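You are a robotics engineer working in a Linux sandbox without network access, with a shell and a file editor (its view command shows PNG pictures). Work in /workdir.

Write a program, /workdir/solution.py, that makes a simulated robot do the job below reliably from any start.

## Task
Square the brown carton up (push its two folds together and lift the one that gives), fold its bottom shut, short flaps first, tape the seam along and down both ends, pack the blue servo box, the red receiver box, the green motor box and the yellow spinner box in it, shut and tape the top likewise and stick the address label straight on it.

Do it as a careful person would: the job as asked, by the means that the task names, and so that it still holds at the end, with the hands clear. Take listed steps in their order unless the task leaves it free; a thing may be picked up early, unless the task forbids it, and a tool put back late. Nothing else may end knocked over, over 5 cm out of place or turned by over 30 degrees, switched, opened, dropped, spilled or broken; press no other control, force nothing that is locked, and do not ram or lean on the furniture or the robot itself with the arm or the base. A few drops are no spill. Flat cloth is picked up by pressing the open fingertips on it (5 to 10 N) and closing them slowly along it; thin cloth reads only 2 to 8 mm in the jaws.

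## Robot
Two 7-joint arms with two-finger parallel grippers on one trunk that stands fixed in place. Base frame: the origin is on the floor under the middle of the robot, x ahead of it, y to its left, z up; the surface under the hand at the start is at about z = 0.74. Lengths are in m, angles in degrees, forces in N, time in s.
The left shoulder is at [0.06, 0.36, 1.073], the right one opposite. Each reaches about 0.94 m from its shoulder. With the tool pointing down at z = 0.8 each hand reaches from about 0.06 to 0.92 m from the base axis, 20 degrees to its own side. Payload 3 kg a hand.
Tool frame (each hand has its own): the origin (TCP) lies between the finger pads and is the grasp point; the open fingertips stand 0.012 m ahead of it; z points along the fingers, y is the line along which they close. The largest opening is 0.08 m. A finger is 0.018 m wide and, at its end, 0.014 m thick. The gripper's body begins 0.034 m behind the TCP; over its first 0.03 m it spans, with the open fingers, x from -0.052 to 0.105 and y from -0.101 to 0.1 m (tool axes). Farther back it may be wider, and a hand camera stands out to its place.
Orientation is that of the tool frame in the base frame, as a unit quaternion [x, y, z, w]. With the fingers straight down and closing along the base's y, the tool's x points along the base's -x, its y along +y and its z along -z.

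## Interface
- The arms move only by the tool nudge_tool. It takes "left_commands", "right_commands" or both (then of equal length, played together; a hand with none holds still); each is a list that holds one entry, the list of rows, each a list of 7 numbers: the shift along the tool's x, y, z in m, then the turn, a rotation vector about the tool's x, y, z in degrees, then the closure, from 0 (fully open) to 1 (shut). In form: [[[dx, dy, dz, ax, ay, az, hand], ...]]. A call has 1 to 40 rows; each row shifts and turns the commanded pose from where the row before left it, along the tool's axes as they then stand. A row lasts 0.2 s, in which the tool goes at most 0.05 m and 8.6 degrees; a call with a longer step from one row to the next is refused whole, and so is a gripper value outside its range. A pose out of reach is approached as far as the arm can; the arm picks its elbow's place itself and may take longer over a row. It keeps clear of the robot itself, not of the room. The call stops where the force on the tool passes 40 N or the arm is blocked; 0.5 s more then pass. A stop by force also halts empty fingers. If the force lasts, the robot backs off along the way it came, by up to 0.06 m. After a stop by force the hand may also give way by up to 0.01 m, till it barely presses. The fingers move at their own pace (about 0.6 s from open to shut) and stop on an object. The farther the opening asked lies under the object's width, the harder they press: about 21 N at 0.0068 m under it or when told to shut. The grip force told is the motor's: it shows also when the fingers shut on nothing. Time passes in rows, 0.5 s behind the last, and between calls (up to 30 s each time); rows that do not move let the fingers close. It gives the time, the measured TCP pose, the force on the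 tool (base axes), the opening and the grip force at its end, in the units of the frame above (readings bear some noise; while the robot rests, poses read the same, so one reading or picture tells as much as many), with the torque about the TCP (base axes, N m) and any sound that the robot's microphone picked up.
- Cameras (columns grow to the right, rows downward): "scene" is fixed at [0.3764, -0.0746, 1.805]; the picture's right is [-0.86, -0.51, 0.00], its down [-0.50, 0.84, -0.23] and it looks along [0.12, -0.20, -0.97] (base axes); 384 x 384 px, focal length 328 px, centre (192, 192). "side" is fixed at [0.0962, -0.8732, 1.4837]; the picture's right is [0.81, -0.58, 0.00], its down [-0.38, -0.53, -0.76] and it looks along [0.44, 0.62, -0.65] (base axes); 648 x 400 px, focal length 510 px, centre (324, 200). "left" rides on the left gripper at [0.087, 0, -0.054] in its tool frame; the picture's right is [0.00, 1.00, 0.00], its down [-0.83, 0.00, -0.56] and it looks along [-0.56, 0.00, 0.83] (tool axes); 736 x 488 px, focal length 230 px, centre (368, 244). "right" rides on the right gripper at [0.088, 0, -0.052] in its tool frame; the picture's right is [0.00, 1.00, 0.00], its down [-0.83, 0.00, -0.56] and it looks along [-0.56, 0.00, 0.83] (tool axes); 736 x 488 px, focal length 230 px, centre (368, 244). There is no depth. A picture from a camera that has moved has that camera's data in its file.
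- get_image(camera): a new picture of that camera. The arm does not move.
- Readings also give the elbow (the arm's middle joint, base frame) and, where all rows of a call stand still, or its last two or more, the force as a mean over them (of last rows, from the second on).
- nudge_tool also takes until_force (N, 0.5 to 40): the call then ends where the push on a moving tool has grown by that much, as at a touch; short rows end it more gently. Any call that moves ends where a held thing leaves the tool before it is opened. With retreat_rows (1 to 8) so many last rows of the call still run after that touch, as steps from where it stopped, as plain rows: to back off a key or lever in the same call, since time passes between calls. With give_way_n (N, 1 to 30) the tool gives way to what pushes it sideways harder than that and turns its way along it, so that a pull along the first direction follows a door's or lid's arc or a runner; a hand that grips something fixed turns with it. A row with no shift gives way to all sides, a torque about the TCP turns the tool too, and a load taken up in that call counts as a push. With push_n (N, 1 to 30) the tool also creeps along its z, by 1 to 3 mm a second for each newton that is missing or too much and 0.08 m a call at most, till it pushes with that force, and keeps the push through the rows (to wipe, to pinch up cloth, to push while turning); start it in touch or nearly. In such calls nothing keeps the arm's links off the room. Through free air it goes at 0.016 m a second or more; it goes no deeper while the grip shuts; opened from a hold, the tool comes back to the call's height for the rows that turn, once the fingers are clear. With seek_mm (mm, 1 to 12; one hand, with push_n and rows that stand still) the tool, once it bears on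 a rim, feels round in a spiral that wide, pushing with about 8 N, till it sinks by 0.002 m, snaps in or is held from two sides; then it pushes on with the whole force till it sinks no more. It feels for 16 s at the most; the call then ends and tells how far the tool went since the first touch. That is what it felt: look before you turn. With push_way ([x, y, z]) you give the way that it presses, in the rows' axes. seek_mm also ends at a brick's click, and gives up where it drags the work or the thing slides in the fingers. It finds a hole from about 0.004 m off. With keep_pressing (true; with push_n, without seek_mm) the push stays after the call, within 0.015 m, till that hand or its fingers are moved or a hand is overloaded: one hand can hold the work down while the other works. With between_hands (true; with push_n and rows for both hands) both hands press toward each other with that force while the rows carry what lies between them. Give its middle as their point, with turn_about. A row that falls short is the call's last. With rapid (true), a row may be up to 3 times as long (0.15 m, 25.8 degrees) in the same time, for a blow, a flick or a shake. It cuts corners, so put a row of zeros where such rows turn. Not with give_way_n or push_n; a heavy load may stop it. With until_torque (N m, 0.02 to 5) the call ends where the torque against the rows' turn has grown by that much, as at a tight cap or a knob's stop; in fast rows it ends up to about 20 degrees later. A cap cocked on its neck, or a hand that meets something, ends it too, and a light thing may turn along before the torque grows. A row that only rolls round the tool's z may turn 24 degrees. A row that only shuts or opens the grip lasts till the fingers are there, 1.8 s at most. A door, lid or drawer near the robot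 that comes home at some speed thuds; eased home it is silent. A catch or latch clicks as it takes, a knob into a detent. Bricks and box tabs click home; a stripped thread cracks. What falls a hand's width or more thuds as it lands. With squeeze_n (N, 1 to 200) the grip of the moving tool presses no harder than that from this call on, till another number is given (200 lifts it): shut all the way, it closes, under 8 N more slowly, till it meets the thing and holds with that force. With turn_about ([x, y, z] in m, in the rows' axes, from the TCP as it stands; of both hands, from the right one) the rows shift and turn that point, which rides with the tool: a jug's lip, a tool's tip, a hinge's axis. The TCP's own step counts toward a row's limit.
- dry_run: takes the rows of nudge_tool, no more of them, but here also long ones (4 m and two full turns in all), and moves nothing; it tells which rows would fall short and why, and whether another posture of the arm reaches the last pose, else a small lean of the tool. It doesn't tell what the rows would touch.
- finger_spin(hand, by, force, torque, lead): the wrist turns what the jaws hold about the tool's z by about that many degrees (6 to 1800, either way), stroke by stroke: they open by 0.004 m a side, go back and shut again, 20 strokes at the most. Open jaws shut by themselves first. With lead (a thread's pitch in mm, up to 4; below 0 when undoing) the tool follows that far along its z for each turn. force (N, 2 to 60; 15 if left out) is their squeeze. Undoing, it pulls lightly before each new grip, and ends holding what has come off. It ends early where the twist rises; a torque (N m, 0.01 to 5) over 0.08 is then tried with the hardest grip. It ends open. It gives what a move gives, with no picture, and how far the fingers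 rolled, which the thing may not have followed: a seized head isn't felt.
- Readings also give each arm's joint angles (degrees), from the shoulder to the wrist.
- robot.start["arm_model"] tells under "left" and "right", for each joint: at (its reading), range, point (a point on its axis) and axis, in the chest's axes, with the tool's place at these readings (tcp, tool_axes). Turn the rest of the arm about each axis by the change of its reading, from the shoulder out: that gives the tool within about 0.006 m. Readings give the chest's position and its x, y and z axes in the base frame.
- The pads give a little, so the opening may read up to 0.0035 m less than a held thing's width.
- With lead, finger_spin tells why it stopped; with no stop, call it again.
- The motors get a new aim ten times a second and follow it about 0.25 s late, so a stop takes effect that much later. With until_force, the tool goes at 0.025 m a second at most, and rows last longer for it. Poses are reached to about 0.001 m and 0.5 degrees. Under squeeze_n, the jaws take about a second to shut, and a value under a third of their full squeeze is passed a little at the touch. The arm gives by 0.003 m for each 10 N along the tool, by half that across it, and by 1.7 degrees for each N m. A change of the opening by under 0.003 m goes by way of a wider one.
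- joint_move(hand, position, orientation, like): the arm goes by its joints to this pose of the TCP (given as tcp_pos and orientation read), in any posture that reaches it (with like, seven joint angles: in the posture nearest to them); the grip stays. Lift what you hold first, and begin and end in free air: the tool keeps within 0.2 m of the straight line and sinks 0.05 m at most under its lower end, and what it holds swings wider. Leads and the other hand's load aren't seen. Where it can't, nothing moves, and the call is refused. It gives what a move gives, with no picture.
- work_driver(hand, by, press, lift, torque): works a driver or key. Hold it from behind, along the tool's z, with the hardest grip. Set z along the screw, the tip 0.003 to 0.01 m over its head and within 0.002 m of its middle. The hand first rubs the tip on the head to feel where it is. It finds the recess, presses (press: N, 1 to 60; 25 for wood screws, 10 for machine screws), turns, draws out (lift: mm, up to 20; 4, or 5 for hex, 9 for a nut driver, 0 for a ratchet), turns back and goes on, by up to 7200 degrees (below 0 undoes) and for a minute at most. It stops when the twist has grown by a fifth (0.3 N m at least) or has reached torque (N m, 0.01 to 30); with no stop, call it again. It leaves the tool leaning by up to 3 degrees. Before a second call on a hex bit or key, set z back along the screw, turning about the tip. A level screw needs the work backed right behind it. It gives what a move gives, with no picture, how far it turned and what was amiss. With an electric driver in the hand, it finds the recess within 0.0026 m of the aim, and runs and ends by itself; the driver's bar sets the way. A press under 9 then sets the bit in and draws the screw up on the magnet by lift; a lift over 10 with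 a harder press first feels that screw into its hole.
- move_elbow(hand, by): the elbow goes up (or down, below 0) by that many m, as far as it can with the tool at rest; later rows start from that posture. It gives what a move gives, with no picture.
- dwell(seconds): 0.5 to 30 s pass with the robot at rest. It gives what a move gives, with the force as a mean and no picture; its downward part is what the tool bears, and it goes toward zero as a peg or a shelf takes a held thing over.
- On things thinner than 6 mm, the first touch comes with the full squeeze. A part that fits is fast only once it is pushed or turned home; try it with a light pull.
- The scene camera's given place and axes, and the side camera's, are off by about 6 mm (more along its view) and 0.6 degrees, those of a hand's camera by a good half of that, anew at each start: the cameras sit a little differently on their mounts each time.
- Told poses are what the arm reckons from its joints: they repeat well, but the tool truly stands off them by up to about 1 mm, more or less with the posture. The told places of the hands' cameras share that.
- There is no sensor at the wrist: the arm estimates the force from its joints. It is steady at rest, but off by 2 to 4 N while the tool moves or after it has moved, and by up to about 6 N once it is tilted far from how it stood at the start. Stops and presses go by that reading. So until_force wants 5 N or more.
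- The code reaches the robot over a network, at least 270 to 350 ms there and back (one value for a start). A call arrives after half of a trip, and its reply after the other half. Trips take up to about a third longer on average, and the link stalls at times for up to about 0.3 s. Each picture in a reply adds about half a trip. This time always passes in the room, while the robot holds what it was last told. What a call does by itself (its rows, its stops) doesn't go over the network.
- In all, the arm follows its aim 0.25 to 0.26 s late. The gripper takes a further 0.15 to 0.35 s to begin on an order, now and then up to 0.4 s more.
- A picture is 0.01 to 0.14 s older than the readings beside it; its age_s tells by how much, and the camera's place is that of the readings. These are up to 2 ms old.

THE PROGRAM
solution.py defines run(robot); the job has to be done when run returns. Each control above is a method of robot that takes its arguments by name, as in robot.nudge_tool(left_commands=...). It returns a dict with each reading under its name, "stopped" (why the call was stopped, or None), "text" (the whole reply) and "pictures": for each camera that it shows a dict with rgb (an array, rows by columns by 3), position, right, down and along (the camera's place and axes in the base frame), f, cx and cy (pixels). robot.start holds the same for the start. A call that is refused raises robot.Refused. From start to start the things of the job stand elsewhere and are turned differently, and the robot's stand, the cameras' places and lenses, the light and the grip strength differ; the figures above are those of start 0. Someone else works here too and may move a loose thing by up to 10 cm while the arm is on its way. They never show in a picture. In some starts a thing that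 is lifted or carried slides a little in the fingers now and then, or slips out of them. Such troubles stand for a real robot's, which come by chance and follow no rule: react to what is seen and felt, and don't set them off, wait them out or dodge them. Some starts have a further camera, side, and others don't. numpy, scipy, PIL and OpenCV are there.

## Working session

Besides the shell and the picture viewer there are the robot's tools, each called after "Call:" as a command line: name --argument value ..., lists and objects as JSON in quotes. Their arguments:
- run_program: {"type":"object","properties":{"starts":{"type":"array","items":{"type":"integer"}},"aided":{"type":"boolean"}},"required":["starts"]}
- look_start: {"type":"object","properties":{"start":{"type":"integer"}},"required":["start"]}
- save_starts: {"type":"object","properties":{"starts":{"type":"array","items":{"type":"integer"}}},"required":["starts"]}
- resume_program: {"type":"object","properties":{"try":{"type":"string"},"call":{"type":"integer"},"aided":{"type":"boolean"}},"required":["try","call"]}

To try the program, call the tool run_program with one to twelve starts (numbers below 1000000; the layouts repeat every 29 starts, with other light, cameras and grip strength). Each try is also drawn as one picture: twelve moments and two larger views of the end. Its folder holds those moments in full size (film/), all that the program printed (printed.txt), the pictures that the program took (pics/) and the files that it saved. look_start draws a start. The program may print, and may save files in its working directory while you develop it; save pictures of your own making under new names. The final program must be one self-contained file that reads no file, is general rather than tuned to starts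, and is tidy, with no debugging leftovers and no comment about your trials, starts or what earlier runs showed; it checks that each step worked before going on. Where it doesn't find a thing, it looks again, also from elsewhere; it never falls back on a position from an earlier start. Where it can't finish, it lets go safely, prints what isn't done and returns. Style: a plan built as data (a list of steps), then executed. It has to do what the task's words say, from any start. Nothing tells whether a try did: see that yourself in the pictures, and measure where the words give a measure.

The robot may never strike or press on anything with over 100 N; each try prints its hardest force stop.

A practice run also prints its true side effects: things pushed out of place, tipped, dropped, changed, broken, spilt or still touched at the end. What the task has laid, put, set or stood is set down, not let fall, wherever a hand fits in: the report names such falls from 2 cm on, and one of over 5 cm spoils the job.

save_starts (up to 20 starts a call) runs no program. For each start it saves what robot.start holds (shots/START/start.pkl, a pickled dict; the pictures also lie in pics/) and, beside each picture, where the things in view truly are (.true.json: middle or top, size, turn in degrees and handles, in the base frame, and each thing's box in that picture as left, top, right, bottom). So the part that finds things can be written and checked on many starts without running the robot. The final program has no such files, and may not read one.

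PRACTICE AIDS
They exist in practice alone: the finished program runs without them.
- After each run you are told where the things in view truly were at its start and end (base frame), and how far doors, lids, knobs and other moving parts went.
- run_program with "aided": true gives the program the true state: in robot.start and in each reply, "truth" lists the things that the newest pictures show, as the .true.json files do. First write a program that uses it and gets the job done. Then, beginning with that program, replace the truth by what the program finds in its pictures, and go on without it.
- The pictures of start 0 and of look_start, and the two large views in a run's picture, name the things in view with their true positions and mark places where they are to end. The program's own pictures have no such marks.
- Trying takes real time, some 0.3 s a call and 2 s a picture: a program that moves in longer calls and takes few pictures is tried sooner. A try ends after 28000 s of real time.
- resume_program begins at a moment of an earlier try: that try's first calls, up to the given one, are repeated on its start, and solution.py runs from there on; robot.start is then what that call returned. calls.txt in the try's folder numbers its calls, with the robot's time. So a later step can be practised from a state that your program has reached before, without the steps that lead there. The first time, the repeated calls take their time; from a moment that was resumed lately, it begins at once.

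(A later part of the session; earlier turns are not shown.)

```bash
cd /workdir; ls; wc -l src/*; ls runs | tail -20; cat /tmp/w/gf.py
```

```text
__pycache__
dev
pics
runs
shots
solution.py
src
start0
  342 src/p1_base.py
  335 src/p2_vision.py
  153 src/p3_poses.py
  286 src/p4_bench.py
  138 src/p5_eyes.py
  711 src/p6_job.py
   30 src/p7_run.py
 1995 total
056_start8
057_start12
057_start14
057_start19
057_start25
057_start4
057_start8
058_start12
058_start17
058_start22
058_start25
058_start27
058_start3
059_start22
060_start22
061_start22
062_start22
063_start22
064_start22
065_start25
from ld import *
import pickle,time
for run,ns,st in (('058:22',(606,618),18),('058:22',(644,656),18),('058:22',(206,218),8),('058:3',(385,404),18),('058:22',(0,13),1)):
    P=shots(run,lambda s: ns[0]<=s['n']<=ns[1] and s['who'].startswith('take_stock'))
    S=pickle.load(open(f"/workdir/runs/{run.replace(':','_start')}/state{st}.pkl",'rb'))['job']
    b=S['bench'][2]; bench=Bench(b['front'],b['mat'],b['leaflet']); c=Carton(**S['carton'][2]); 
    if c.middle:
        c.angles[:]=85
        for p in P: p.hide(c.pieces())
    t0=time.time(); g,q=find_gun(P,bench); t=[thing(p.meta['truth'],'red tape gun') for p in P]; t=[x for x in t if x]
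    print(run,[p.meta['n'] for p in P],g.site,np.round(g.lie,3),round(q,2),'handle',g.pieces()[1].mean(0),t and (t[0]['centre'],t[0]['yaw'],t[0].get('tilt')),round(time.time()-t0,1))
```

```bash
cd /workdir; cat src/p1*.py src/p2*.py
```

```text
"""Square a flat carton up, tape its bottom, pack it, tape its top and label it.

The hands' cameras find each thing by fitting its outline. Every motion is laid out in the
frame of the thing that it works on; the places of work are chosen for reach and clearance.
PLAN, at the end, lists the steps. Each step looks, acts and checks, and is tried again if
its check fails.
"""
import contextlib
import itertools
import math
from collections import namedtuple

import cv2
import numpy as np
from scipy.optimize import least_squares
from scipy.spatial import cKDTree
from scipy.spatial.transform import Rotation

X, Y, Z = np.eye(3)
HANDS = ("left", "right")
SHOULDER = {"left": np.array([0.06, 0.36, 1.073]), "right": np.array([0.06, -0.36, 1.073])}
TABLE = 0.74

# The carton: half length and width to the walls' middles, and heights over its middle.
LENGTH, WIDTH, HEIGHT, CARD, FLAP = 0.1067, 0.0767, 0.0505, 0.002, 0.075
SHORT_HINGE = 0.047
ON_FLAPS, ON_BOTTOM = TABLE + HEIGHT + FLAP + 0.0005, TABLE + HEIGHT + 0.0015
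FLOOR = TABLE + 0.007
TUBE = HEIGHT + FLAP

BOXES = {
    "blue": (0.045, 0.060, 0.028),
    "red": (0.042, 0.065, 0.024),
    "green": (0.048, 0.055, 0.040),
    "yellow": (0.040, 0.055, 0.036),
}

# The label and its feeder, about the label's middle, x pointing into the feeder.
LABEL, LABEL_Z = (0.114, 0.076), TABLE + 0.075
FEEDER = ((-0.026, -0.059, TABLE), (0.082, 0.059, TABLE + 0.072))

# The tape gun about its roller, x pointing away from the handle and y toward the roll.
GUN_ROLL, ROLL = np.array([-0.105, 0.06, 0]), 0.0535
GUN_HANDLE = ((-0.2935, 0.0233, -0.016), (-0.1655, 0.0432, 0.015))
GUN_GRASP, GRASP_OFFSET = np.array([-0.187, 0.033, 0]), 0.008
# How it lies, as (roll, pitch, height of the roller): on its proper side, on the other one, or on its back.
GUN_LIES = (0, 0, TABLE + 0.029), (-180, 0, TABLE + 0.029), (-90, -21.5, TABLE + 0.148)


class Trouble(Exception):
    """A motion or a check failed."""


class OutOfReach(Trouble):
    """An arm fell short of a pose."""


def require(condition, complaint):
    if not condition:
        raise Trouble(complaint)


# ---------------------------------------------------------------- geometry
# A pose is (position, rotation matrix). A site is (x, y, yaw in degrees) on the table.

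def vec(*values):
    return np.array(values, float)


def unit(v):
    return np.asarray(v, float) / np.linalg.norm(v)


def sin(degrees):
    return math.sin(math.radians(degrees))


def cos(degrees):
    return math.cos(math.radians(degrees))


def wrap(degrees, period=360):
    return (degrees + period / 2) % period - period / 2


def spin(rotation_vector):
    return cv2.Rodrigues(np.array(rotation_vector, float))[0]


def turn(axis, degrees):
    return spin(unit(axis) * math.radians(degrees))


def between(first, second):
    """The rotation vector from one orientation to another, in the first one's axes."""
    return Rotation.from_matrix(first.T @ second).as_rotvec()


def frame(z, x):
    z = unit(z)
    x = unit(x - z * np.dot(x, z))
    return np.column_stack([x, np.cross(z, x), z])


DOWN = frame(-Z, -X)


def lean(toward, degrees, camera_side):
    """Fingers down, but pointing so many degrees toward a level direction."""
    return turn(np.cross(toward, Z), degrees) @ frame(-Z, camera_side)


def at(site, points):
    """Points of a site's frame in the base frame."""
    return np.asarray(points) @ turn(Z, site[2]).T + vec(site[0], site[1], 0)


def placed(site, poses):
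    return [(at(site, p), turn(Z, site[2]) @ R) for p, R in poses]


def beside(site, x, y, yaw=0.0):
    return vec(*at(site, (x, y, 0))[:2], site[2] + yaw)


def gap(site, other):
    return np.linalg.norm(np.subtract(site, other) * (1, 1, 0.002))


def moved(pose, shift):
    return pose[0] + shift, pose[1]


def backed(pose, distance):
    return moved(pose, -distance * pose[1][:, 2])


def allow_for(slide, pose):
    """The pose that brings a held thing to the same place after it has slid in the fingers."""
    x, z, degrees = slide
    R = pose[1] @ turn(Y, -degrees)
    return pose[0] - R @ vec(x, 0, z), R


def ramp(start, end, pace):
    """Even steps from start to end, both included."""
    return np.linspace(start, end, max(1, math.ceil(abs(end - start) / pace)) + 1)


def swing_twist(hand, pose):
    """An orientation as a tilt and a turn about the vertical, on the side that the wrist can take."""
    p, R = pose
    axis = np.cross(-Z, R[:, 2])
    swing = axis * math.atan2(np.linalg.norm(axis), -R[2, 2]) / max(np.linalg.norm(axis), 1e-9)
    level = spin(-swing) @ R @ DOWN.T
    middle = wrist_middle(hand, pose)
    return swing, middle + wrap(math.degrees(math.atan2(level[1, 0], level[0, 0])) - middle)


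def wrist_turn(hand, pose):
    return abs(swing_twist(hand, pose)[1] - wrist_middle(hand, pose))


def wrist_middle(hand, pose):
    x, y, _ = pose[0] - 0.21 * pose[1][:, 2] - SHOULDER[hand]
    return math.degrees(math.atan2(y, x)) + 45


def blend(hand, first, last, count=10):
    (swing0, twist0), (swing1, twist1) = swing_twist(hand, first), swing_twist(hand, last)
    return [(first[0] + (last[0] - first[0]) * k,
             spin(swing0 + (swing1 - swing0) * k) @ turn(Z, twist0 + (twist1 - twist0) * k) @ DOWN)
            for k in np.linspace(0, 1, count + 1)]


def strain(hand, p, R):
    """By how much poses lie beyond the arm's easy reach, or too near its shoulder."""
    along = R[..., 2]
    wrist = p - 0.2104 * along - SHOULDER[hand]
    distance = np.linalg.norm(wrist, axis=-1)
    ahead = np.sum(wrist * along, axis=-1)
    stretch = np.hypot(ahead, np.sqrt(np.maximum(distance ** 2 - ahead ** 2, 0)) - 0.088)
    return np.maximum(stretch - 0.69, 0.28 - distance)


def within_reach(hand, pose, slack=0.0):
    """The pose, drawn toward the shoulder as far as the arm needs."""
    back = unit((SHOULDER[hand] - pose[0] + 0.21 * pose[1][:, 2]) * (1, 1, 0))
    while slack < strain(hand, *pose) > strain(hand, *moved(pose, back * 0.005)):
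        pose = moved(pose, back * 0.005)
    return pose


# ---------------------------------------------------------------- clearance

def block(low, high):
    return np.array(list(itertools.product(*zip(low, high))), float)


def lattice(low, high, pitch=0.022):
    return np.array(list(itertools.product(*(ramp(a, b, pitch) for a, b in zip(low, high)))))


def ring(radius, z, count=12):
    return np.array([(radius * cos(a), radius * sin(a), z) for a in np.arange(count) * 360 / count])


HAND_BODY = np.vstack([
    lattice((-0.017, -0.104, -0.1), (0.017, 0.104, -0.035), 0.035),
    lattice((-0.032, -0.06, -0.1), (0.032, 0.06, -0.035), 0.04),
    lattice((-0.055, -0.016, -0.083), (-0.032, 0.016, -0.047), 0.04),
    [(x, y, z) for x, z in ((0.098, -0.048), (0.113, -0.071), (0.09, -0.086), (0.07, -0.06)) for y in (-0.014, 0.014)],
    ring(0.045, -0.11), ring(0.07, -0.15), ring(0.055, -0.2), ring(0.055, -0.26),
])


def hand_points(pose, opening=0.0):
    fingers = [(x, side * (opening / 2 + out), z) for x in (-0.009, 0.009) for side in (-1, 1)
               for out, z in ((0, 0.012), (0.015, 0.012), (0.02, -0.012), (0.026, -0.034))]
    return np.vstack([HAND_BODY, fingers]) @ pose[1].T + pose[0]


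class Solid:
    """A block that things keep clear of."""

    def __init__(self, corners):
        edges = corners[[4, 2, 1]] - corners[0]
        self.middle, self.half = corners.mean(axis=0), np.linalg.norm(edges, axis=1) / 2
        self.axes = edges.T / (2 * self.half)

    def distance(self, points):
        over = np.abs((points - self.middle) @ self.axes) - self.half
        return np.linalg.norm(np.maximum(over, 0), axis=-1) + np.minimum(over.max(axis=-1), 0)


def clearance(points, solids):
    """The least distance of a cloud of points, or of each in a stack of clouds, from the solids."""
    return np.min([solid.distance(points).min(axis=-1) for solid in solids], axis=0)


# ---------------------------------------------------------------- the arms

class Arms:
    """Moves the hands through poses given in the base frame."""

    def __init__(self, robot):
        self.robot, self.reading = robot, robot.start
        self.opening = {hand: robot.start[hand + "_width"] for hand in HANDS}
        self.aim = {hand: self.pose(hand) for hand in HANDS}

    def pose(self, hand):
        return vec(*self.reading[hand + "_tcp_pos"]), Rotation.from_quat(self.reading[hand + "_orientation"]).as_matrix()

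    def force(self, hand):
        return vec(*self.reading[hand + "_contact_force"])

    def width(self, hand):
        return self.reading[hand + "_width"]

    def wait(self, seconds):
        self.reading = self.robot.dwell(seconds=seconds)

    def move(self, left=None, right=None, pace=0.04, degrees=8.0, **options):
        """Go through the poses, both hands in step. Tells whether a touch ended the move."""
        ways = {hand: [self.aim[hand], *way] for hand, way in zip(HANDS, (left, right)) if way}
        rows = {hand: [] for hand in ways}
        for legs in zip(*(zip(way, way[1:]) for way in ways.values())):
            turns = [between(a[1], b[1]) for a, b in legs]
            count = math.ceil(max(1, *(np.linalg.norm(b[0] - a[0]) / pace - 1e-6 for a, b in legs),
                                  *(math.degrees(np.linalg.norm(t)) / degrees - 1e-6 for t in turns)))
            for hand, (a, b), t in zip(ways, legs, turns):
                rows[hand] += [(a[0] + (b[0] - a[0]) * k, a[1] @ spin(t * k)) for k in np.arange(1, count + 1) / count]
        total = len(next(iter(rows.values())))
        size = math.ceil(total / math.ceil(total / 40))
        return any(self.play({hand: rows[hand][i:i + size] for hand in rows}, options) for i in range(0, total, size))

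    def play(self, rows, options):
        commands = {}
        for hand, poses in rows.items():
            closure = float(np.clip(1 - self.opening[hand] / 0.08, 0, 1))
            commands[hand + "_commands"] = [[
                [*map(float, a[1].T @ (b[0] - a[0])), *map(float, np.degrees(between(a[1], b[1]))), closure]
                for a, b in zip([self.aim[hand], *poses], poses)]]
        self.reading = self.robot.nudge_tool(**commands, **options)
        stop = self.reading["stopped"] or next((s for s in self.reading["text"].split("\n") if "out of reach" in s), None)
        if stop is None:
            self.aim.update({hand: poses[-1] for hand, poses in rows.items()})
            return False
        self.aim.update({hand: self.pose(hand) for hand in (HANDS if self.reading["stopped"] else rows)})
        if not self.reading["stopped"]:
            raise OutOfReach(stop)
        require("until_force" in options, stop)
        return True

    def pair(self, site, pairs, **options):
        """Move both hands through (left, right) poses of a site's frame."""
        return self.move(*(placed(site, way) for way in zip(*pairs)), **options)

    def go(self, hand, *poses, **options):
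        return self.move(**{hand: poses}, **options)

    def shift(self, hand, *shifts, **options):
        return self.go(hand, *(moved(self.aim[hand], s) for s in shifts), **options)

    def grip(self, hand, opening):
        self.opening[hand] = opening
        self.go(hand, self.aim[hand])
        return self.width(hand)

    def travel(self, ceiling, left=None, right=None, tries=3, **options):
        """Rise till the whole hand is over the ceiling, cross over, and sink to the pose."""
        ways = {}
        for hand, goal in zip(HANDS, (left, right)):
            if goal is not None:
                way = [moved(pose, Z * max(0.0, ceiling - hand_points(pose)[:, 2].min())) for pose in blend(hand, self.aim[hand], goal)]
                slacks = [0.012] + [0.0] * (len(way) - 2) + [0.012]
                ways[hand] = [within_reach(hand, pose, slack) for pose, slack in zip(way, slacks)] + [goal]
        try:
            self.move(**ways, **{"pace": 0.048, "degrees": 8.4, **options})
        except OutOfReach:
            if tries == 1:
                raise
            self.travel(ceiling, left, right, tries - 1, **options)

    def take_posture(self, hand, pose, joints):
        """In free air: go to the pose in the posture nearest to these joint angles."""
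        self.reading = self.robot.joint_move(hand=hand, position=pose[0].tolist(), like=list(joints),
                                             orientation=Rotation.from_matrix(pose[1]).as_quat().tolist())
        self.aim[hand] = self.pose(hand) if self.reading["stopped"] else pose
        require(not self.reading["stopped"], self.reading["stopped"])

    def sweep(self, hand, goal, **options):
        """Go straight to the pose, but for a bow where the arm is too short."""
        (p, R), shares = self.aim[hand], np.arange(1, 10) / 10
        way = [within_reach(hand, (p + (goal[0] - p) * k, R @ spin(between(R, goal[1]) * k))) for k in shares]
        self.go(hand, *way, goal, **options)

    def settle(self):
        """With empty hands at rest: draw the sum of all the rows toward the measured poses."""
        for hand in HANDS:
            (p, R), (measured, axes) = self.aim[hand], self.pose(hand)
            self.aim[hand] = (p + measured) / 2, R @ spin(between(R, axes) / 2)

# ---------------------------------------------------------------- seeing

CAMERA_AT, CAMERA_AXES = vec(0.087, 0, -0.053), frame(vec(-0.561, 0, 0.828), Y)


def view(eye, target, azimuth):
    """The hand's pose that aims its camera at the target, the picture's right along the azimuth."""
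    R = frame(vec(*target) - eye, vec(cos(azimuth), sin(azimuth), 0)) @ CAMERA_AXES.T
    return vec(*eye) - R @ CAMERA_AT, R


def facing(x, y, z, target_z):
    """The view from (x, y, z) onto the vertical through the origin, the camera on the hand's far side from it."""
    return view((x, y, z), (0, 0, target_z), math.degrees(math.atan2(-y, -x)) + 90)


def rise(values, low, high):
    return np.clip((values - low) / (high - low), 0, 1)


def log_colours(rgb):
    red, green, blue = np.moveaxis(np.log(rgb + 4), -1, 0)
    return np.stack([red - green, green - blue, (red + green + blue) / 3], -1)


def brown(a, b):
    return (0.53 * a + 0.85 * b) * rise(np.abs(0.85 * a - 0.53 * b), 0.3, 0.15)


def unprinted(image):
    return cv2.morphologyEx(np.ascontiguousarray(image), cv2.MORPH_CLOSE, np.ones((7, 7)))


# How much a colour (red-green, green-blue, light; relative to the table) looks like each thing.
TONES = {
    "card": lambda a, b, light: rise(brown(a, b), 0.07, 0.35) * rise(brown(a, b), 0.8, 0.6),
    "brown": lambda a, b, light: 0.53 * a + 0.85 * b,
    "table": lambda a, b, light: rise(np.abs(brown(a, b) - 0.15), 0.07, 0.13) * rise(light, -0.8, -0.45),
    "blue": lambda a, b, light: rise(np.minimum(-b, 0.1 - a), 0.05, 0.35),
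    "red": lambda a, b, light: rise(a - np.abs(b - 0.12), 0.1, 0.6),
    "green": lambda a, b, light: rise(np.minimum(-a, b + 0.1), 0.05, 0.32),
    "yellow": lambda a, b, light: rise(np.minimum(b - 1.4 * a, b + 2 * a - 0.3), 0.08, 0.4),
< truncated lines 386-395 >
...ere."""

    def __init__(self, hand, shot, opening, mount):
        self.hand, self.rgb = hand, np.asarray(shot["rgb"], np.float32)
        self.told = vec(*shot["position"]), np.column_stack([shot["right"], shot["down"], shot["along"]])
        self.focal, self.centre = shot["f"], vec(shot["cx"], shot["cy"]) - 0.5
        self.colour, self.tones = None, {}
        self.correct(mount)
        self.free = np.ones(self.rgb.shape[:2], np.uint8)
        fingers = [[(x, side * (opening / 2 + out), z) for x, outs, z in ((0.011, (-0.003, 0.02), 0.015), (0.015, (0, 0.032), -0.034))
                    for out in outs] + [(-0.011, side * (opening / 2 - 0.003), 0.015)] for side in (-1, 1)]
        for part in fingers + [block((-0.05, -0.12, -0.06), (0.034, 0.12, -0.034))]:
            corners = self.told[0] + (np.array(part) - CAMERA_AT) @ CAMERA_AXES @ self.told[1].T
            cv2.fillConvexPoly(self.free, cv2.convexHull(self.project(corners).astype(np.int32)), 0)

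    def correct(self, mount):
        """Apply the camera's offset and turn on its mount, both in its own axes."""
        self.eye, self.axes = self.told[0] + self.told[1] @ mount[:3], self.told[1] @ spin(mount[3:])

    def hide(self, pieces):
        """Leave out what these pieces cover."""
        self.free &= 1 - cv2.dilate(silhouette(self, pieces), np.ones((7, 7)))

    def project(self, points):
        local = (points - self.eye) @ self.axes
        return np.clip(self.centre + self.focal * local[..., :2] / np.maximum(local[..., 2:], 0.005), -5000, 5000)

    def rays(self, pixels):
        rays = np.concatenate([(pixels - self.centre) / self.focal, np.ones(pixels.shape[:-1] + (1,))], -1) @ self.axes.T
        return rays / np.linalg.norm(rays, axis=-1, keepdims=True)

    def table_colours(self):
        """Log colours of the pixels that look at the middle of the table, as (red-green, green-blue, light)."""
        pixels = self.project(plane(np.arange(0.45, 0.8, 0.006), np.arange(-0.8, 0.0, 0.006), TABLE))
        return log_colours(self.read(self.rgb, pixels)[self.read(self.free, pixels) > 0])

    def balance(self, cast):
        """Take all colours relative to the table's."""
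        seen = self.table_colours()
        grey = seen[np.abs(seen[:, :2] - cast).max(axis=1) < 0.05, 2]
        light = np.percentile(grey, 65) if len(grey) > 30 else math.log(180)
        self.colour = log_colours(cv2.GaussianBlur(self.rgb, (0, 0), 0.6)) - np.float32([*cast, light])

    def tone(self, kind):
        if kind not in self.tones:
            self.tones[kind] = np.ascontiguousarray(TONES[kind](*np.moveaxis(self.colour, -1, 0)), np.float32)
        return self.tones[kind]

    @staticmethod
    def read(image, pixels):
        flat = pixels.reshape(-1, 2).astype(np.float32)
        padded = np.pad(flat, ((0, -len(flat) % 1024), (0, 0))).reshape(-1, 1024, 2)
        values = cv2.remap(image, padded, None, cv2.INTER_LINEAR, borderValue=0).reshape(-1, *image.shape[2:])
        return values[:len(flat)].reshape(pixels.shape[:-1] + image.shape[2:])


def plane(xs, ys, z):
    return np.stack(np.broadcast_arrays(xs[:, None], ys[None, :], z), -1)


def match_features(pictures):
    """Pixels that show the same spot in two pictures: (first, second, its pixels, the other's)."""
    pitch, low, sift = 0.001, vec(0.25, -1.0), cv2.SIFT_create(2500, contrastThreshold=0.02)
    grid, features = plane(np.arange(low[0], 1.1, pitch), np.arange(low[1], 0.45, pitch), TABLE + 0.03), []
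    for picture in pictures:
        pixels = picture.project(grid)
        grey = picture.read(picture.rgb.mean(axis=2), pixels).astype(np.uint8)
        usable = (picture.read(picture.free, pixels) > 0) & (np.linalg.norm(grid - picture.eye, axis=-1) < 0.6)
        keys, codes = sift.detectAndCompute(grey, cv2.erode(usable.astype(np.uint8), np.ones((13, 13))))
        spots = np.array([(low[0] + key.pt[1] * pitch, low[1] + key.pt[0] * pitch, TABLE + 0.03) for key in keys])
        features.append((picture.project(spots), codes) if len(keys) > 1 else None)
    matches = []
    for i, j in itertools.combinations(range(len(pictures)), 2):
        if features[i] and features[j]:
            good = [(a.queryIdx, a.trainIdx) for a, b in cv2.BFMatcher().knnMatch(features[i][1], features[j][1], k=2)
                    if a.distance < 0.75 * b.distance]
            if good:
                first, second = np.array(good).T
                matches.append((pictures[i], pictures[j], features[i][0][first], features[j][0][second]))
    return matches


def calibrate(pictures):
    """How each camera sits on its mount: so that the rays to the same spots meet."""
    matches = match_features(pictures)
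    spread = np.tile(vec(0.003, 0.003, 0.003, 0.006, 0.006, 0.006), 2)

    def misses(mounts):
        for picture in pictures:
            picture.correct(mounts.reshape(2, 6)[HANDS.index(picture.hand)])
        gaps = [np.zeros(0)]
        for first, second, here, there in matches:
            across = np.cross(first.rays(here), second.rays(there))
            gaps.append(across @ (second.eye - first.eye) / np.linalg.norm(across, axis=1))
        return np.concatenate(gaps)

    mounts = np.zeros(12)
    for tolerance in (0.005, 0.002, 0.001, 0.0006):
        near = np.abs(misses(mounts)) < 3 * tolerance
        mounts = least_squares(lambda m: np.concatenate([misses(m)[near] / tolerance, m / spread]),
                               mounts, x_scale=spread, loss="soft_l1").x
    return dict(zip(HANDS, mounts.reshape(2, 6)))


def table_cast(pictures):
    """The grey table's colour in these pictures of one camera."""
    seen = np.vstack([picture.table_colours() for picture in pictures])
    seen = seen[(np.abs(seen[:, :2]).max(axis=1) < 0.25) & (seen[:, 2] > np.percentile(seen[:, 2], 40)), :2]
    cast = np.median(seen, axis=0)
    return np.median(seen[np.abs(seen - cast).max(axis=1) < 0.06], axis=0)


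def sample(pictures, kind, points, doubt=0.0):
    """The mean tone that the pictures show at the points."""
    total, count = 0.25 * doubt, doubt + 1e-6
    for picture in pictures:
        pixels = picture.project(points)
        seen = picture.read(picture.free, pixels)
        total, count = total + seen * picture.read(picture.tone(kind), pixels), count + seen
    return total / count


def table_edges(pictures):
    """The x of the table's front edge and the y where the green mat with the cloths begins."""
    xs, ys = np.arange(0.2, 0.6, 0.002), np.arange(-0.2, 0.3, 0.002)
    table = sample(pictures, "table", plane(xs, np.arange(-0.7, -0.1, 0.01), TABLE))
    front = xs[4 + np.argmax(np.median(table[8:] - table[:-8], axis=1))]
    green = sample(pictures, "mat", plane(np.arange(front + 0.03, front + 0.4, 0.01), ys, TABLE))
    return front, ys[4 + np.argmax(np.median(green[:, 8:] - green[:, :-8], axis=0))]


def leaflet_foot(pictures):
    """The x at which the leaning leaflet stands: there the pictures agree on its drawings."""
    sheet = plane(np.arange(0.01, 0.13, 0.003), np.arange(-0.7, -0.25, 0.003), 0.0) @ turn(Y, -60).T + Z * TABLE

    def agreement(x):
        total, own = 0, 0
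        for picture in pictures:
            pixels = picture.project(sheet + X * x)
            light = picture.read(picture.tone("light"), pixels)
            detail = np.clip(light - cv2.blur(light, (7, 7)), -0.2, 0.2)
            detail *= cv2.erode(picture.read(picture.free, pixels), np.ones((7, 7)))
            total, own = total + detail, own + detail ** 2
        return np.mean(total ** 2 - own)

    return max(np.arange(0.7, 1.05, 0.004), key=agreement)


# Shapes: each is a list of convex pieces, given by their corners in the frame of the thing's site.

def box_shape(size, base):
    return [block((-size[0] / 2, -size[1] / 2, base), (size[0] / 2, size[1] / 2, base + size[2]))]


def tube_shape(angle):
    """The carton lying on a long wall, about that wall's middle, its short walls raised to the angle."""
    top = (0.15 * sin(angle) + 0.005) * Z - 0.15 * cos(angle) * Y
    bases = [block((-x, -y, TABLE), (x, y, TABLE))[::2]
             for x, y in ((HEIGHT, 0.105 + 0.0035 * sin(angle)), (TUBE, 0.102 + 0.0055 * sin(angle)))]
    return [np.vstack([base, base + top]) for base in bases]


def upright_shape(middle, near, far, right, left, skew=0.0):
    """The standing carton with its four upper flaps at these angles, and its short walls askew."""
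    shear = np.array([X, turn(Z, skew) @ Y, Z])
    pieces = [block((-LENGTH - CARD, -WIDTH - CARD, TABLE), (LENGTH + CARD, WIDTH + CARD, middle + HEIGHT)) @ shear]
    for inward, angle in ((X, near), (-X, far), (Y, right), (-Y, left)):
        half, rise_by, span, yaw = (LENGTH, SHORT_HINGE, WIDTH, skew) if inward[0] else (WIDTH, HEIGHT, LENGTH, 0)
        axes = np.array([Z * cos(angle) + inward * sin(angle), np.cross(Z, inward), Z * sin(angle) - inward * cos(angle)])
        flap = block((0, 0.003 - span, -0.0015), (FLAP, span - 0.003, 0.0015))
        pieces.append(flap @ axes @ turn(Z, -yaw) + Z * (middle + rise_by) - inward * half @ shear)
    return pieces


def lying(points, roll, pitch, z):
    """Points of the gun's own frame in that of its site."""
    return points @ (turn(Y, pitch) @ turn(X, roll)).T + Z * z


def gun_shape(*lie):
    roll = np.vstack([ring(ROLL, z, 20) for z in (-0.023, 0.023)]) + GUN_ROLL
    return [lying(piece, *lie) for piece in (roll, block(*GUN_HANDLE))]


def feeder_shape():
    return [block(*FEEDER)]


def label_shape(z):
    x, y = LABEL[0] / 2 + 0.0007, LABEL[1] / 2 + 0.0007
    return [block((-x, -y, z), (x, y, z))[::2]]


def standing(shape):
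    """A model that takes a site, followed by the shape's own parameters."""
    return lambda values: [at(values[:3], piece) for piece in shape(*values[3:])]


def silhouette(picture, pieces):
    mask = np.zeros(picture.free.shape, np.uint8)
    for piece in pieces:
        cv2.fillConvexPoly(mask, cv2.convexHull(np.round(picture.project(piece) * 16).astype(np.int32)), 1, shift=4)
    return mask


def overlap(pictures, kind, pieces):
    """Grows with each pixel of the right tone that the pieces cover, and falls with each other one."""
    masks = [silhouette(picture, pieces) & picture.free for picture in pictures]
    return sum((cv2.mean(picture.tone(kind), mask)[0] - 0.5) * cv2.countNonZero(mask) for picture, mask in zip(pictures, masks))


def outline(picture, pieces, reach):
    """Points of the pieces' outline: their weights over the corners, their normals, and how far out the tone ends."""
    corners, spots, first = picture.project(np.vstack(pieces)), [], 0
    for piece in pieces:
        hull = first + cv2.convexHull(corners[first:first + len(piece)].astype(np.float32), returnPoints=False)[:, 0]
        for a, b in zip(hull, np.roll(hull, -1)):
            count = min(int(np.linalg.norm(corners[b] - corners[a]) / 4 + 0.3), 60)
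            spots += [(a, b, (k + 0.5) / count) for k in range(count)]
        first += len(piece)
    a, b, share = np.array(spots or [(0, 1, 0.5)]).T
    weights = np.eye(len(corners))[a.astype(int)] * (1 - share[:, None]) + np.eye(len(corners))[b.astype(int)] * share[:, None]
    points, along = weights @ corners, corners[b.astype(int)] - corners[a.astype(int)]
    normals = along[:, ::-1] * (1, -1) / (np.linalg.norm(along, axis=1, keepdims=True) + 1e-9)
    keep = picture.read(silhouette(picture, pieces), points + 3 * normals) == 0
    for offset in (-reach - 2, reach + 2):
        keep &= picture.read(picture.free, points + offset * normals) > 0
    return weights[keep], normals[keep], points[keep]


def tone_edges(picture, kind, points, normals, reach):
    """How far along each normal the tone falls off, and whether it does so clearly."""
    offsets = np.arange(-reach - 1.5, reach + 1.6, 0.5)
    tone = picture.read(picture.tone(kind), points[:, None] + offsets[:, None] * normals[:, None])
    fall, offsets = tone[:, :-6] - tone[:, 6:], offsets[3:-3]
    peak = np.argmax(fall * (1 - 0.4 * np.abs(offsets) / reach), axis=1)
    near = np.maximum(fall, 0) ** 2 * (np.abs(offsets - offsets[peak, None]) <= 2)
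    return near @ offsets / (near.sum(axis=1) + 1e-9), fall[np.arange(len(fall)), peak] > 0.22


def fit(pictures, kind, model, guess, spread, reaches=(12, 8, 5, 4, 3, 3)):
    """Move a model till its outline lies on the tone's edges. Gives its parameters and the share that agrees."""
    values, spread, support = vec(*guess), vec(*spread), 0.0
    for reach in reaches:
        pieces = model(values)
        shapes = np.array([np.vstack(pieces)] + [np.vstack(model(values + 0.01 * step)) for step in np.diag(spread)])
        slopes, gaps, clear = [np.zeros((0, len(values)))], [np.zeros(0)], [np.zeros(0, bool)]
        for picture in pictures:
            weights, normals, points = outline(picture, pieces, reach)
            if len(points):
                outward = np.sum(weights @ picture.project(shapes) * normals, axis=-1)
                slopes.append((outward[1:] - outward[0]).T / 0.01)
                for found, more in zip((gaps, clear), tone_edges(picture, kind, points, normals, reach)):
                    found.append(more)
        slopes, gaps, clear = np.vstack(slopes), np.concatenate(gaps), np.concatenate(clear)
        step = np.zeros(len(values))
        for _ in range(6):
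            trust = slopes.T * clear / (1 + ((gaps - slopes @ step) / (0.3 * reach)) ** 2) ** 2
            step = np.linalg.solve(trust @ slopes + 9 * np.eye(len(values)), trust @ gaps - 9 * (values - guess) / spread)
        values = values + step * spread
        support = np.sum(clear & (np.abs(gaps - slopes @ step) < 1.6)) / max(len(gaps), 20)
    return values, support


def search(pictures, kind, pieces, yaws, region, count=1):
    """The likeliest sites of a shape within a region (x from, x to, y from, y to)."""
    pitch, border = 0.005, 66
    xs, ys = (np.arange(low - border * pitch, high + border * pitch, pitch) for low, high in (region[:2], region[2:]))
    points = np.vstack([piece.mean(axis=0) + k * (piece - piece.mean(axis=0)) for piece in pieces for k in (0.92, 0.6)]
                       + [piece.mean(axis=0) + 0.92 * ((a + b) / 2 - piece.mean(axis=0))
                          for piece in pieces if len(piece) <= 8 for a, b in itertools.combinations(piece, 2)])
    levels = np.round(points[:, 2], 2)
    maps = {z: sample(pictures, kind, plane(xs, ys, z), doubt=0.5) for z in set(levels)}
    scores = np.zeros((len(yaws), len(xs) - 2 * border, len(ys) - 2 * border))
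    for score, yaw in zip(scores, yaws):
        for (i, j), z in zip(np.round((points @ turn(Z, yaw).T)[:, :2] / pitch).astype(int) + border, levels):
            score += maps[z][i:i + score.shape[0], j:j + score.shape[1]]
    sites = []
    for _ in range(count):
        k, i, j = np.unravel_index(np.argmax(scores), scores.shape)
        sites.append(vec(xs[i + border], ys[j + border], yaws[k]))
        scores[:, max(i - 8, 0):i + 9, max(j - 8, 0):j + 9] = 0
    return sites
```

```bash
cd /workdir; sed -n 42,56p src/p2*.py; cat src/p3*.py src/p5*.py
```

```text
    "green": lambda a, b, light: rise(np.minimum(-a, b + 0.1), 0.05, 0.32),
    "yellow": lambda a, b, light: rise(np.minimum(b - 1.4 * a, b + 2 * a - 0.3), 0.08, 0.4),
    "gun": lambda a, b, light: rise(a + 0.2 * b, 0.27, 0.5),
    "dark": lambda a, b, light: rise(light, -0.25, -0.8) * rise(np.hypot(a, b), 0.3, 0.18),
    "paper": lambda a, b, light: unprinted(rise(light, -0.6, 0.3) * rise(np.hypot(a, b), 0.32, 0.1)),
    "light": lambda a, b, light: light,
    "mat": lambda a, b, light: -a,
}


class Picture:
    """What a hand's camera saw, and from where."""

    def __init__(self, hand, shot, opening, mount):
        self.hand, self.rgb = hand, np.asarray(shot["rgb"], np.float32)

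# ---------------------------------------------------------------- the hands' poses at their work

def fingertip(point, push, R):
    """The pose at which the shut fingertips just touch, at the point, a face that they push."""
    across = np.abs(R.T @ push)
    return point - 0.012 * R[:, 2] - push * (0.008 * across[0] + 0.014 * across[1]), R


def on_flat(up):
    """Flat carton: the open right fingertips on its middle."""
    return vec(0, -0.075, TABLE + 0.02 + up), DOWN


def backstop(inward, tilt, up=0.0):
    """Lying carton: the left fingertips on the table, against the left fold."""
    R = lean(-Y, tilt, Y)
    return vec(0, 0.105 - inward, TABLE + 0.0003 + 0.022 * sin(tilt) + up) + R @ vec(0.008, 0, -0.012), R


def lifter(angle, inward, up=0.0):
    """Lying carton: the right fingertips against the right fold, which rises about its wall's hinge."""
    R = lean(-Y, 12, -Y)
    fold = vec(0, -0.107 + inward - 0.15 * cos(angle), TABLE + 0.001 + 0.15 * sin(angle) + up)
    return fold + R @ vec(0.008, 0, -0.012), R


def astride(angle, up):
    """Lying carton: the open right hand with one finger against the right wall and the other one on the top."""
    R, depth = lean(Y, 20, -X), 0.08 * sin(20)
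    corner = vec(0, -0.109, TABLE + 0.008) + 0.15 * vec(0, -cos(angle), sin(angle))
    return corner + vec(0, depth * min(cos(angle) / sin(angle), 0.36), up - depth) - R @ vec(0, -0.04, 0.012), R


def clamp(z, half, dip, roll, x=0.0):
    """Both hands' fingertips toward each other along y. Roll 0: the cameras toward the robot; 90: up."""
    return [fingertip(vec(x, 0, z) - push * half, push, turn(np.cross(Z, push), dip) @ frame(push, turn(Y, roll) @ -X))
            for push in (-Y, Y)]


def on_flap(middle, inward, angle, radius, R, folding=True, gap=0.0):
    """Upright carton: shut fingers against an upper flap, which stands at 0 and is shut at 90 degrees."""
    half, rise = (LENGTH, SHORT_HINGE) if inward[0] else (WIDTH, HEIGHT)
    along = Z * cos(angle) + inward * sin(angle)
    face = (Z * sin(angle) - inward * cos(angle)) * (1 if folding else -1)
    hinge = Z * (middle + rise) - inward * half + face * (CARD + gap)
    p, _ = fingertip(hinge + along * radius, -face, R)
    edge = R.T @ (hinge + along * FLAP - p)
    if edge[2] < 0.012:
        flank = unit(R.T @ -face * (1, 1, 0) + 1e-9)
        p = p - R @ flank * max(0.0, 0.008 * abs(flank[0]) + 0.014 * abs(flank[1]) - edge @ flank)
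    return p, R


def on_short_flaps(angle, up=0.0):
    """Bottom up, the length across the robot: one finger of each open hand on a short flap."""
    poses = []
    for inward in (-X, X):
        R = lean(inward, 18, Y)
        along, face = Z * cos(angle) + inward * sin(angle), Z * sin(angle) - inward * cos(angle)
        point = Z * (ON_FLAPS + SHORT_HINGE + up) - inward * LENGTH + along * np.interp(angle, (0, 90), (0.06, 0.04))
        sideways = R[:, 1] * np.sign(R[:, 1] @ inward)
        poses.append((point + face * (CARD + 0.007 * abs(sideways @ face)) - 0.012 * R[:, 2] - 0.047 * sideways, R))
    return poses


def pinching(up):
    """Bottom up, the length across the robot: the right fingers astride the near long flap."""
    return vec(0, WIDTH, ON_FLAPS + TUBE - 0.0175 + up), DOWN


def on_long_flaps(middle, angle, gap=0.0):
    radius, tilt = np.interp(angle, (0, 60), (0.06, 0.045)), np.interp(angle, (-60, -40), (50, 30))
    return [on_flap(middle, inward, angle, radius, lean(inward, tilt, -inward), gap=gap) for inward in (-Y, Y)]


def in_long_flaps(angle, gap=0.0):
    radius, tilt = np.interp(angle, (-125, -60), (0.045, 0.06)), np.interp(angle, (-125, -60), (10, 25))
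    return [on_flap(ON_BOTTOM, inward, angle, radius, lean(inward, tilt, -inward), False, gap) for inward in (-Y, Y)]


def on_short_flap(inward, angle, folding=True, gap=0.0):
    """Top up: the right fingers against one short flap."""
    radius = np.interp(angle, (0, 90), (0.058, 0.04))
    return on_flap(ON_BOTTOM, inward, angle, radius, lean(Y, 8, -Y), folding, gap)


def on_rim(up):
    """Top up: the left fingers on the left wall, holding the carton down."""
    return fingertip(vec(0, WIDTH, ON_BOTTOM + HEIGHT + CARD + up), -Z, lean(-Y, 35, Y))


def over_seam(top, up):
    """The open left fingers, one on each long flap, near the robot's end."""
    return fingertip(vec(-0.058, 0, top + up), -Z, turn(Z, -40) @ turn(Y, -30) @ DOWN)


def beside_seam(top, up, out=0.0):
    return fingertip(vec(0, 0.058 + out, top + up), -Z, lean(-Y, 50, Y))


def taping(x, z, pitch):
    """The right hand with the gun's roller at (x, z) over the seam; the handle rises at the pitch."""
    axes = frame(-Y, vec(cos(pitch), 0, -sin(pitch)))
    return vec(x, 0, z) + axes @ (GUN_GRASP + Z * GRASP_OFFSET), axes @ DOWN


HANDOVER = vec(0.52, -0.1, 1.1)


def hanging_gun(backward, away=0.0):
    """The right hand on the handle of the gun, which hangs nose down; its camera is up at 0 and down at 180."""
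    return HANDOVER - Y * (GRASP_OFFSET + away), frame(Y, turn(Y, -backward) @ Z)


def on_hanging_gun(twist, up=0.0):
    """The left hand on the end of that handle."""
    return HANDOVER + Z * (0.096 + up), turn(Z, twist) @ DOWN


def at_ends(top):
    """The left camera on the carton's near end, the right one on its far end."""
    return [facing(x, y, top + 0.11, top - 0.04) for x, y in ((-0.22, 0.03), (0.22, -0.03))]


def at_held_label():
    return facing(-0.16, 0.24, LABEL_END[2] + 0.26, LABEL_END[2])


def standing_on(corners, R, box):
    """The hand's pose at which a held box, with these corners in the tool's frame, stands at a box's place."""
    turned = corners @ R.T
    return vec(*box.site[:2] - turned[:, :2].mean(axis=0), box.base - turned[:, 2].min()), R


def at_label(ahead=0.0, up=0.0):
    """The right hand with the label's free end between its fingers, one over and one under it."""
    R = frame(X - Z, -Y)
    return vec(0.014 - LABEL[0] / 2 + ahead, 0, LABEL_Z + up) - 0.012 * R[:, 2], R


LABEL_END = vec(-0.056, 0.035, ON_BOTTOM + HEIGHT + CARD)
HELD_LABEL = block((-LABEL[1] / 2, 0, 0), (LABEL[1] / 2, 0, LABEL[0]))[[0, 1, 4, 5]] @ turn(X, -10).T


def laying(angle, pitch=40):
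    """The right hand with the label's free end on the carton, the label rising at the angle."""
    return LABEL_END + 0.1136 * vec(cos(angle), 0, sin(angle)), frame(vec(-cos(pitch), 0, -sin(pitch)), Y)


def on_label(along, up):
    return fingertip(LABEL_END + vec(along, 0.015, up), -Z, turn(Z, -70) @ turn(Y, -45) @ DOWN)



# ---------------------------------------------------------------- finding things

SURVEY = [
    (view((0.45, 0.02, 1.15), (0.72, -0.06, TABLE), 80), view((0.44, -0.5, 1.15), (0.66, -0.5, TABLE), 90)),
    (view((0.42, 0.08, 1.02), (0.78, -0.2, TABLE), 52), view((0.44, -0.62, 1.02), (0.82, -0.42, TABLE), 118)),
    (view((0.58, 0.06, 1.08), (0.64, 0.01, TABLE), 55), view((0.6, -0.6, 1.08), (0.65, -0.57, TABLE), 125)),
    (view((0.66, 0.13, 1.12), (0.66, -0.17, TABLE), 0), view((0.58, -0.66, 1.12), (0.58, -0.38, TABLE), 180)),
]
SITE_SPREAD = (0.02, 0.02, 20)


class Eyes:
    """The cameras on the hands."""

    def __init__(self, robot, arms):
        self.robot, self.arms = robot, arms
        self.mounts, self.casts = {hand: np.zeros(6) for hand in HANDS}, {}

    def look(self, *hands, hiding=True):
        """Pictures by these hands' cameras; what the other hand may cover is left out."""
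        pictures = [Picture(hand, self.robot.get_image(camera=hand)["pictures"][hand], self.arms.width(hand), self.mounts[hand])
                    for hand in hands]
        for picture in pictures if self.casts else ():
            other = HANDS[picture.hand == "left"]
            points = hand_points(self.arms.pose(other), self.arms.width(other))
            ahead = points[(points - picture.eye) @ picture.axes[:, 2] > 0.02]
            picture.hide([ahead] if hiding and len(ahead) else [])
            picture.balance(self.casts[picture.hand])
        return pictures

    def survey(self, ceiling):
        """Pictures of the whole table. The first survey also calibrates the cameras."""
        pictures = []
        self.arms.opening.update(left=0.08, right=0.08)
        for pair in SURVEY:
            self.arms.travel(ceiling, *pair)
            pictures += self.look(*HANDS)
        if not self.casts:
            self.mounts = calibrate(pictures)
            for picture in pictures:
                picture.correct(self.mounts[picture.hand])
            self.casts = {hand: table_cast([p for p in pictures if p.hand == hand]) for hand in HANDS}
            for picture in pictures:
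                picture.balance(self.casts[picture.hand])
        return pictures

    def slide_of(self, picture, kind, corners, bend):
        """How a thing has slid in the right hand, as (x, z, turn about y), and the support.

        Its corners are given in the tool's frame. It may also have bent or twisted about the axis bend.
        """
        p, R = self.arms.pose("right")

        def model(values):
            x, z, pitch, y, bent = values
            return [p + (corners @ (turn(Y, pitch) @ turn(bend, bent)).T + vec(x, y, z)) @ R.T]

        values, support = fit([picture], kind, model, np.zeros(5), (0.006, 0.005, 5, 0.001, 2), (24, 16, 12, 8, 5, 3, 3))
        return values[:3], support


def likeliest(candidates, enough=1.0):
    """Of (thing, support) pairs the best supported one, or the first that has enough."""
    best = None, -1.0
    for candidate in candidates:
        best = max(best, candidate, key=lambda entry: entry[1])
        if best[1] >= enough:
            break
    return best


def find(pictures, kind, pieces, yaws, region, turns=(0,), count=1, **options):
    """Fits of a rigid shape, each as (site, support)."""
    return [fit(pictures, kind, standing(lambda: pieces), site + Z * extra, SITE_SPREAD, **options)
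            for site in search(pictures, kind, pieces, yaws, region, count) for extra in turns]


def find_gun(pictures, bench):
    """The gun on its proper side, or else in any way that it may have fallen."""
    def fits(lie, region, seen):
        return [(Gun(site, lie), support) for site, support in find(seen, "gun", gun_shape(*lie), np.arange(-180, 180, 6), region, count=2)]

    def tilted(gun):
        values, support = fit(pictures, "gun", standing(gun_shape), (*gun.site, *gun.lie), SITE_SPREAD + (6, 6, 0.015))
        return Gun(values[:3], values[3:]), support - 0.08

    usual = bench.front + 0.05, bench.front + 0.65, -1.0, -0.35
    best = likeliest(fits(GUN_LIES[0], usual, [picture for picture in pictures if picture.hand == "right"]))
    if best[1] >= 0.6:
        return best
    found = [entry for lie in GUN_LIES for entry in fits(lie, (bench.front - 0.1, bench.front + 0.65, -1.0, bench.mat), pictures)]
    return likeliest([best] + found + [tilted(gun) for gun, _ in found])


def find_feeder(pictures, bench):
    """The feeder, at the site of its label."""
    region, fits = (bench.front + 0.1, bench.front + 0.6, -0.35, bench.mat), []
    for site, support in find(pictures, "dark", feeder_shape(), np.arange(-45, 46, 6), region, (-30, 0, 30), 3):
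        site, more = find_label(pictures, site)
        fits.append((Feeder(site), (support + more) / 2))
    return likeliest(fits)


def find_flat(pictures, bench):
    site, support = find(pictures, "card", tube_shape(2), np.arange(-90, 90, 6), bench.area())[0]
    return Carton(site, None, [2]), support


def find_box(pictures, name, region, bases):
    """A box that stands on any of its faces, at one of these heights."""
    def fits(size, base):
        site, support = likeliest(find(pictures, name, box_shape(size, base), np.arange(0, 180, 15), region,
                                       range(0, 180, 30), 3, reaches=(6, 4, 3, 3)))
        return Box(site, size, base), support - 0.05 * (size != BOXES[name])

    a, b, c = BOXES[name]
    return likeliest((fits(size, base) for base in bases for size in ((a, b, c), (c, b, a), (a, c, b))), 0.65)


def find_label(pictures, site, z=LABEL_Z - 0.001, leeway=1):
    """The label near a site, lying flat at a height."""
    return fit(pictures, "paper", standing(lambda: label_shape(z)), site, leeway * vec(0.004, 0.004, 2), np.repeat((6 * leeway, 4, 3), 2))


def tape_cover(pictures, carton):
    """The taped share of the seam, and of the upper part of the near and the far wall."""
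    end, top = LENGTH + CARD, carton.top()

    def share(views, line):
        points = at(carton.site, line + vec(-0.055, -0.008, 0.008, 0.055)[:, None, None] * Y)
        browns = [sample([picture], "brown", points) for picture in views]
        return np.mean(np.max([np.min(b[1:3], axis=0) - np.mean(b[::3], axis=0) for b in browns], axis=0) > 0.13)

    walls = [share([p for p in pictures if side * (p.eye[0] - carton.site[0]) > end],
                   np.linspace((side * end, 0, top - 0.01), (side * end, 0, top - 0.035), 10)) for side in (-1, 1)]
    return [share(pictures, np.linspace((0.008 - end, 0, top), (end - 0.008, 0, top), 50)), *walls]
```

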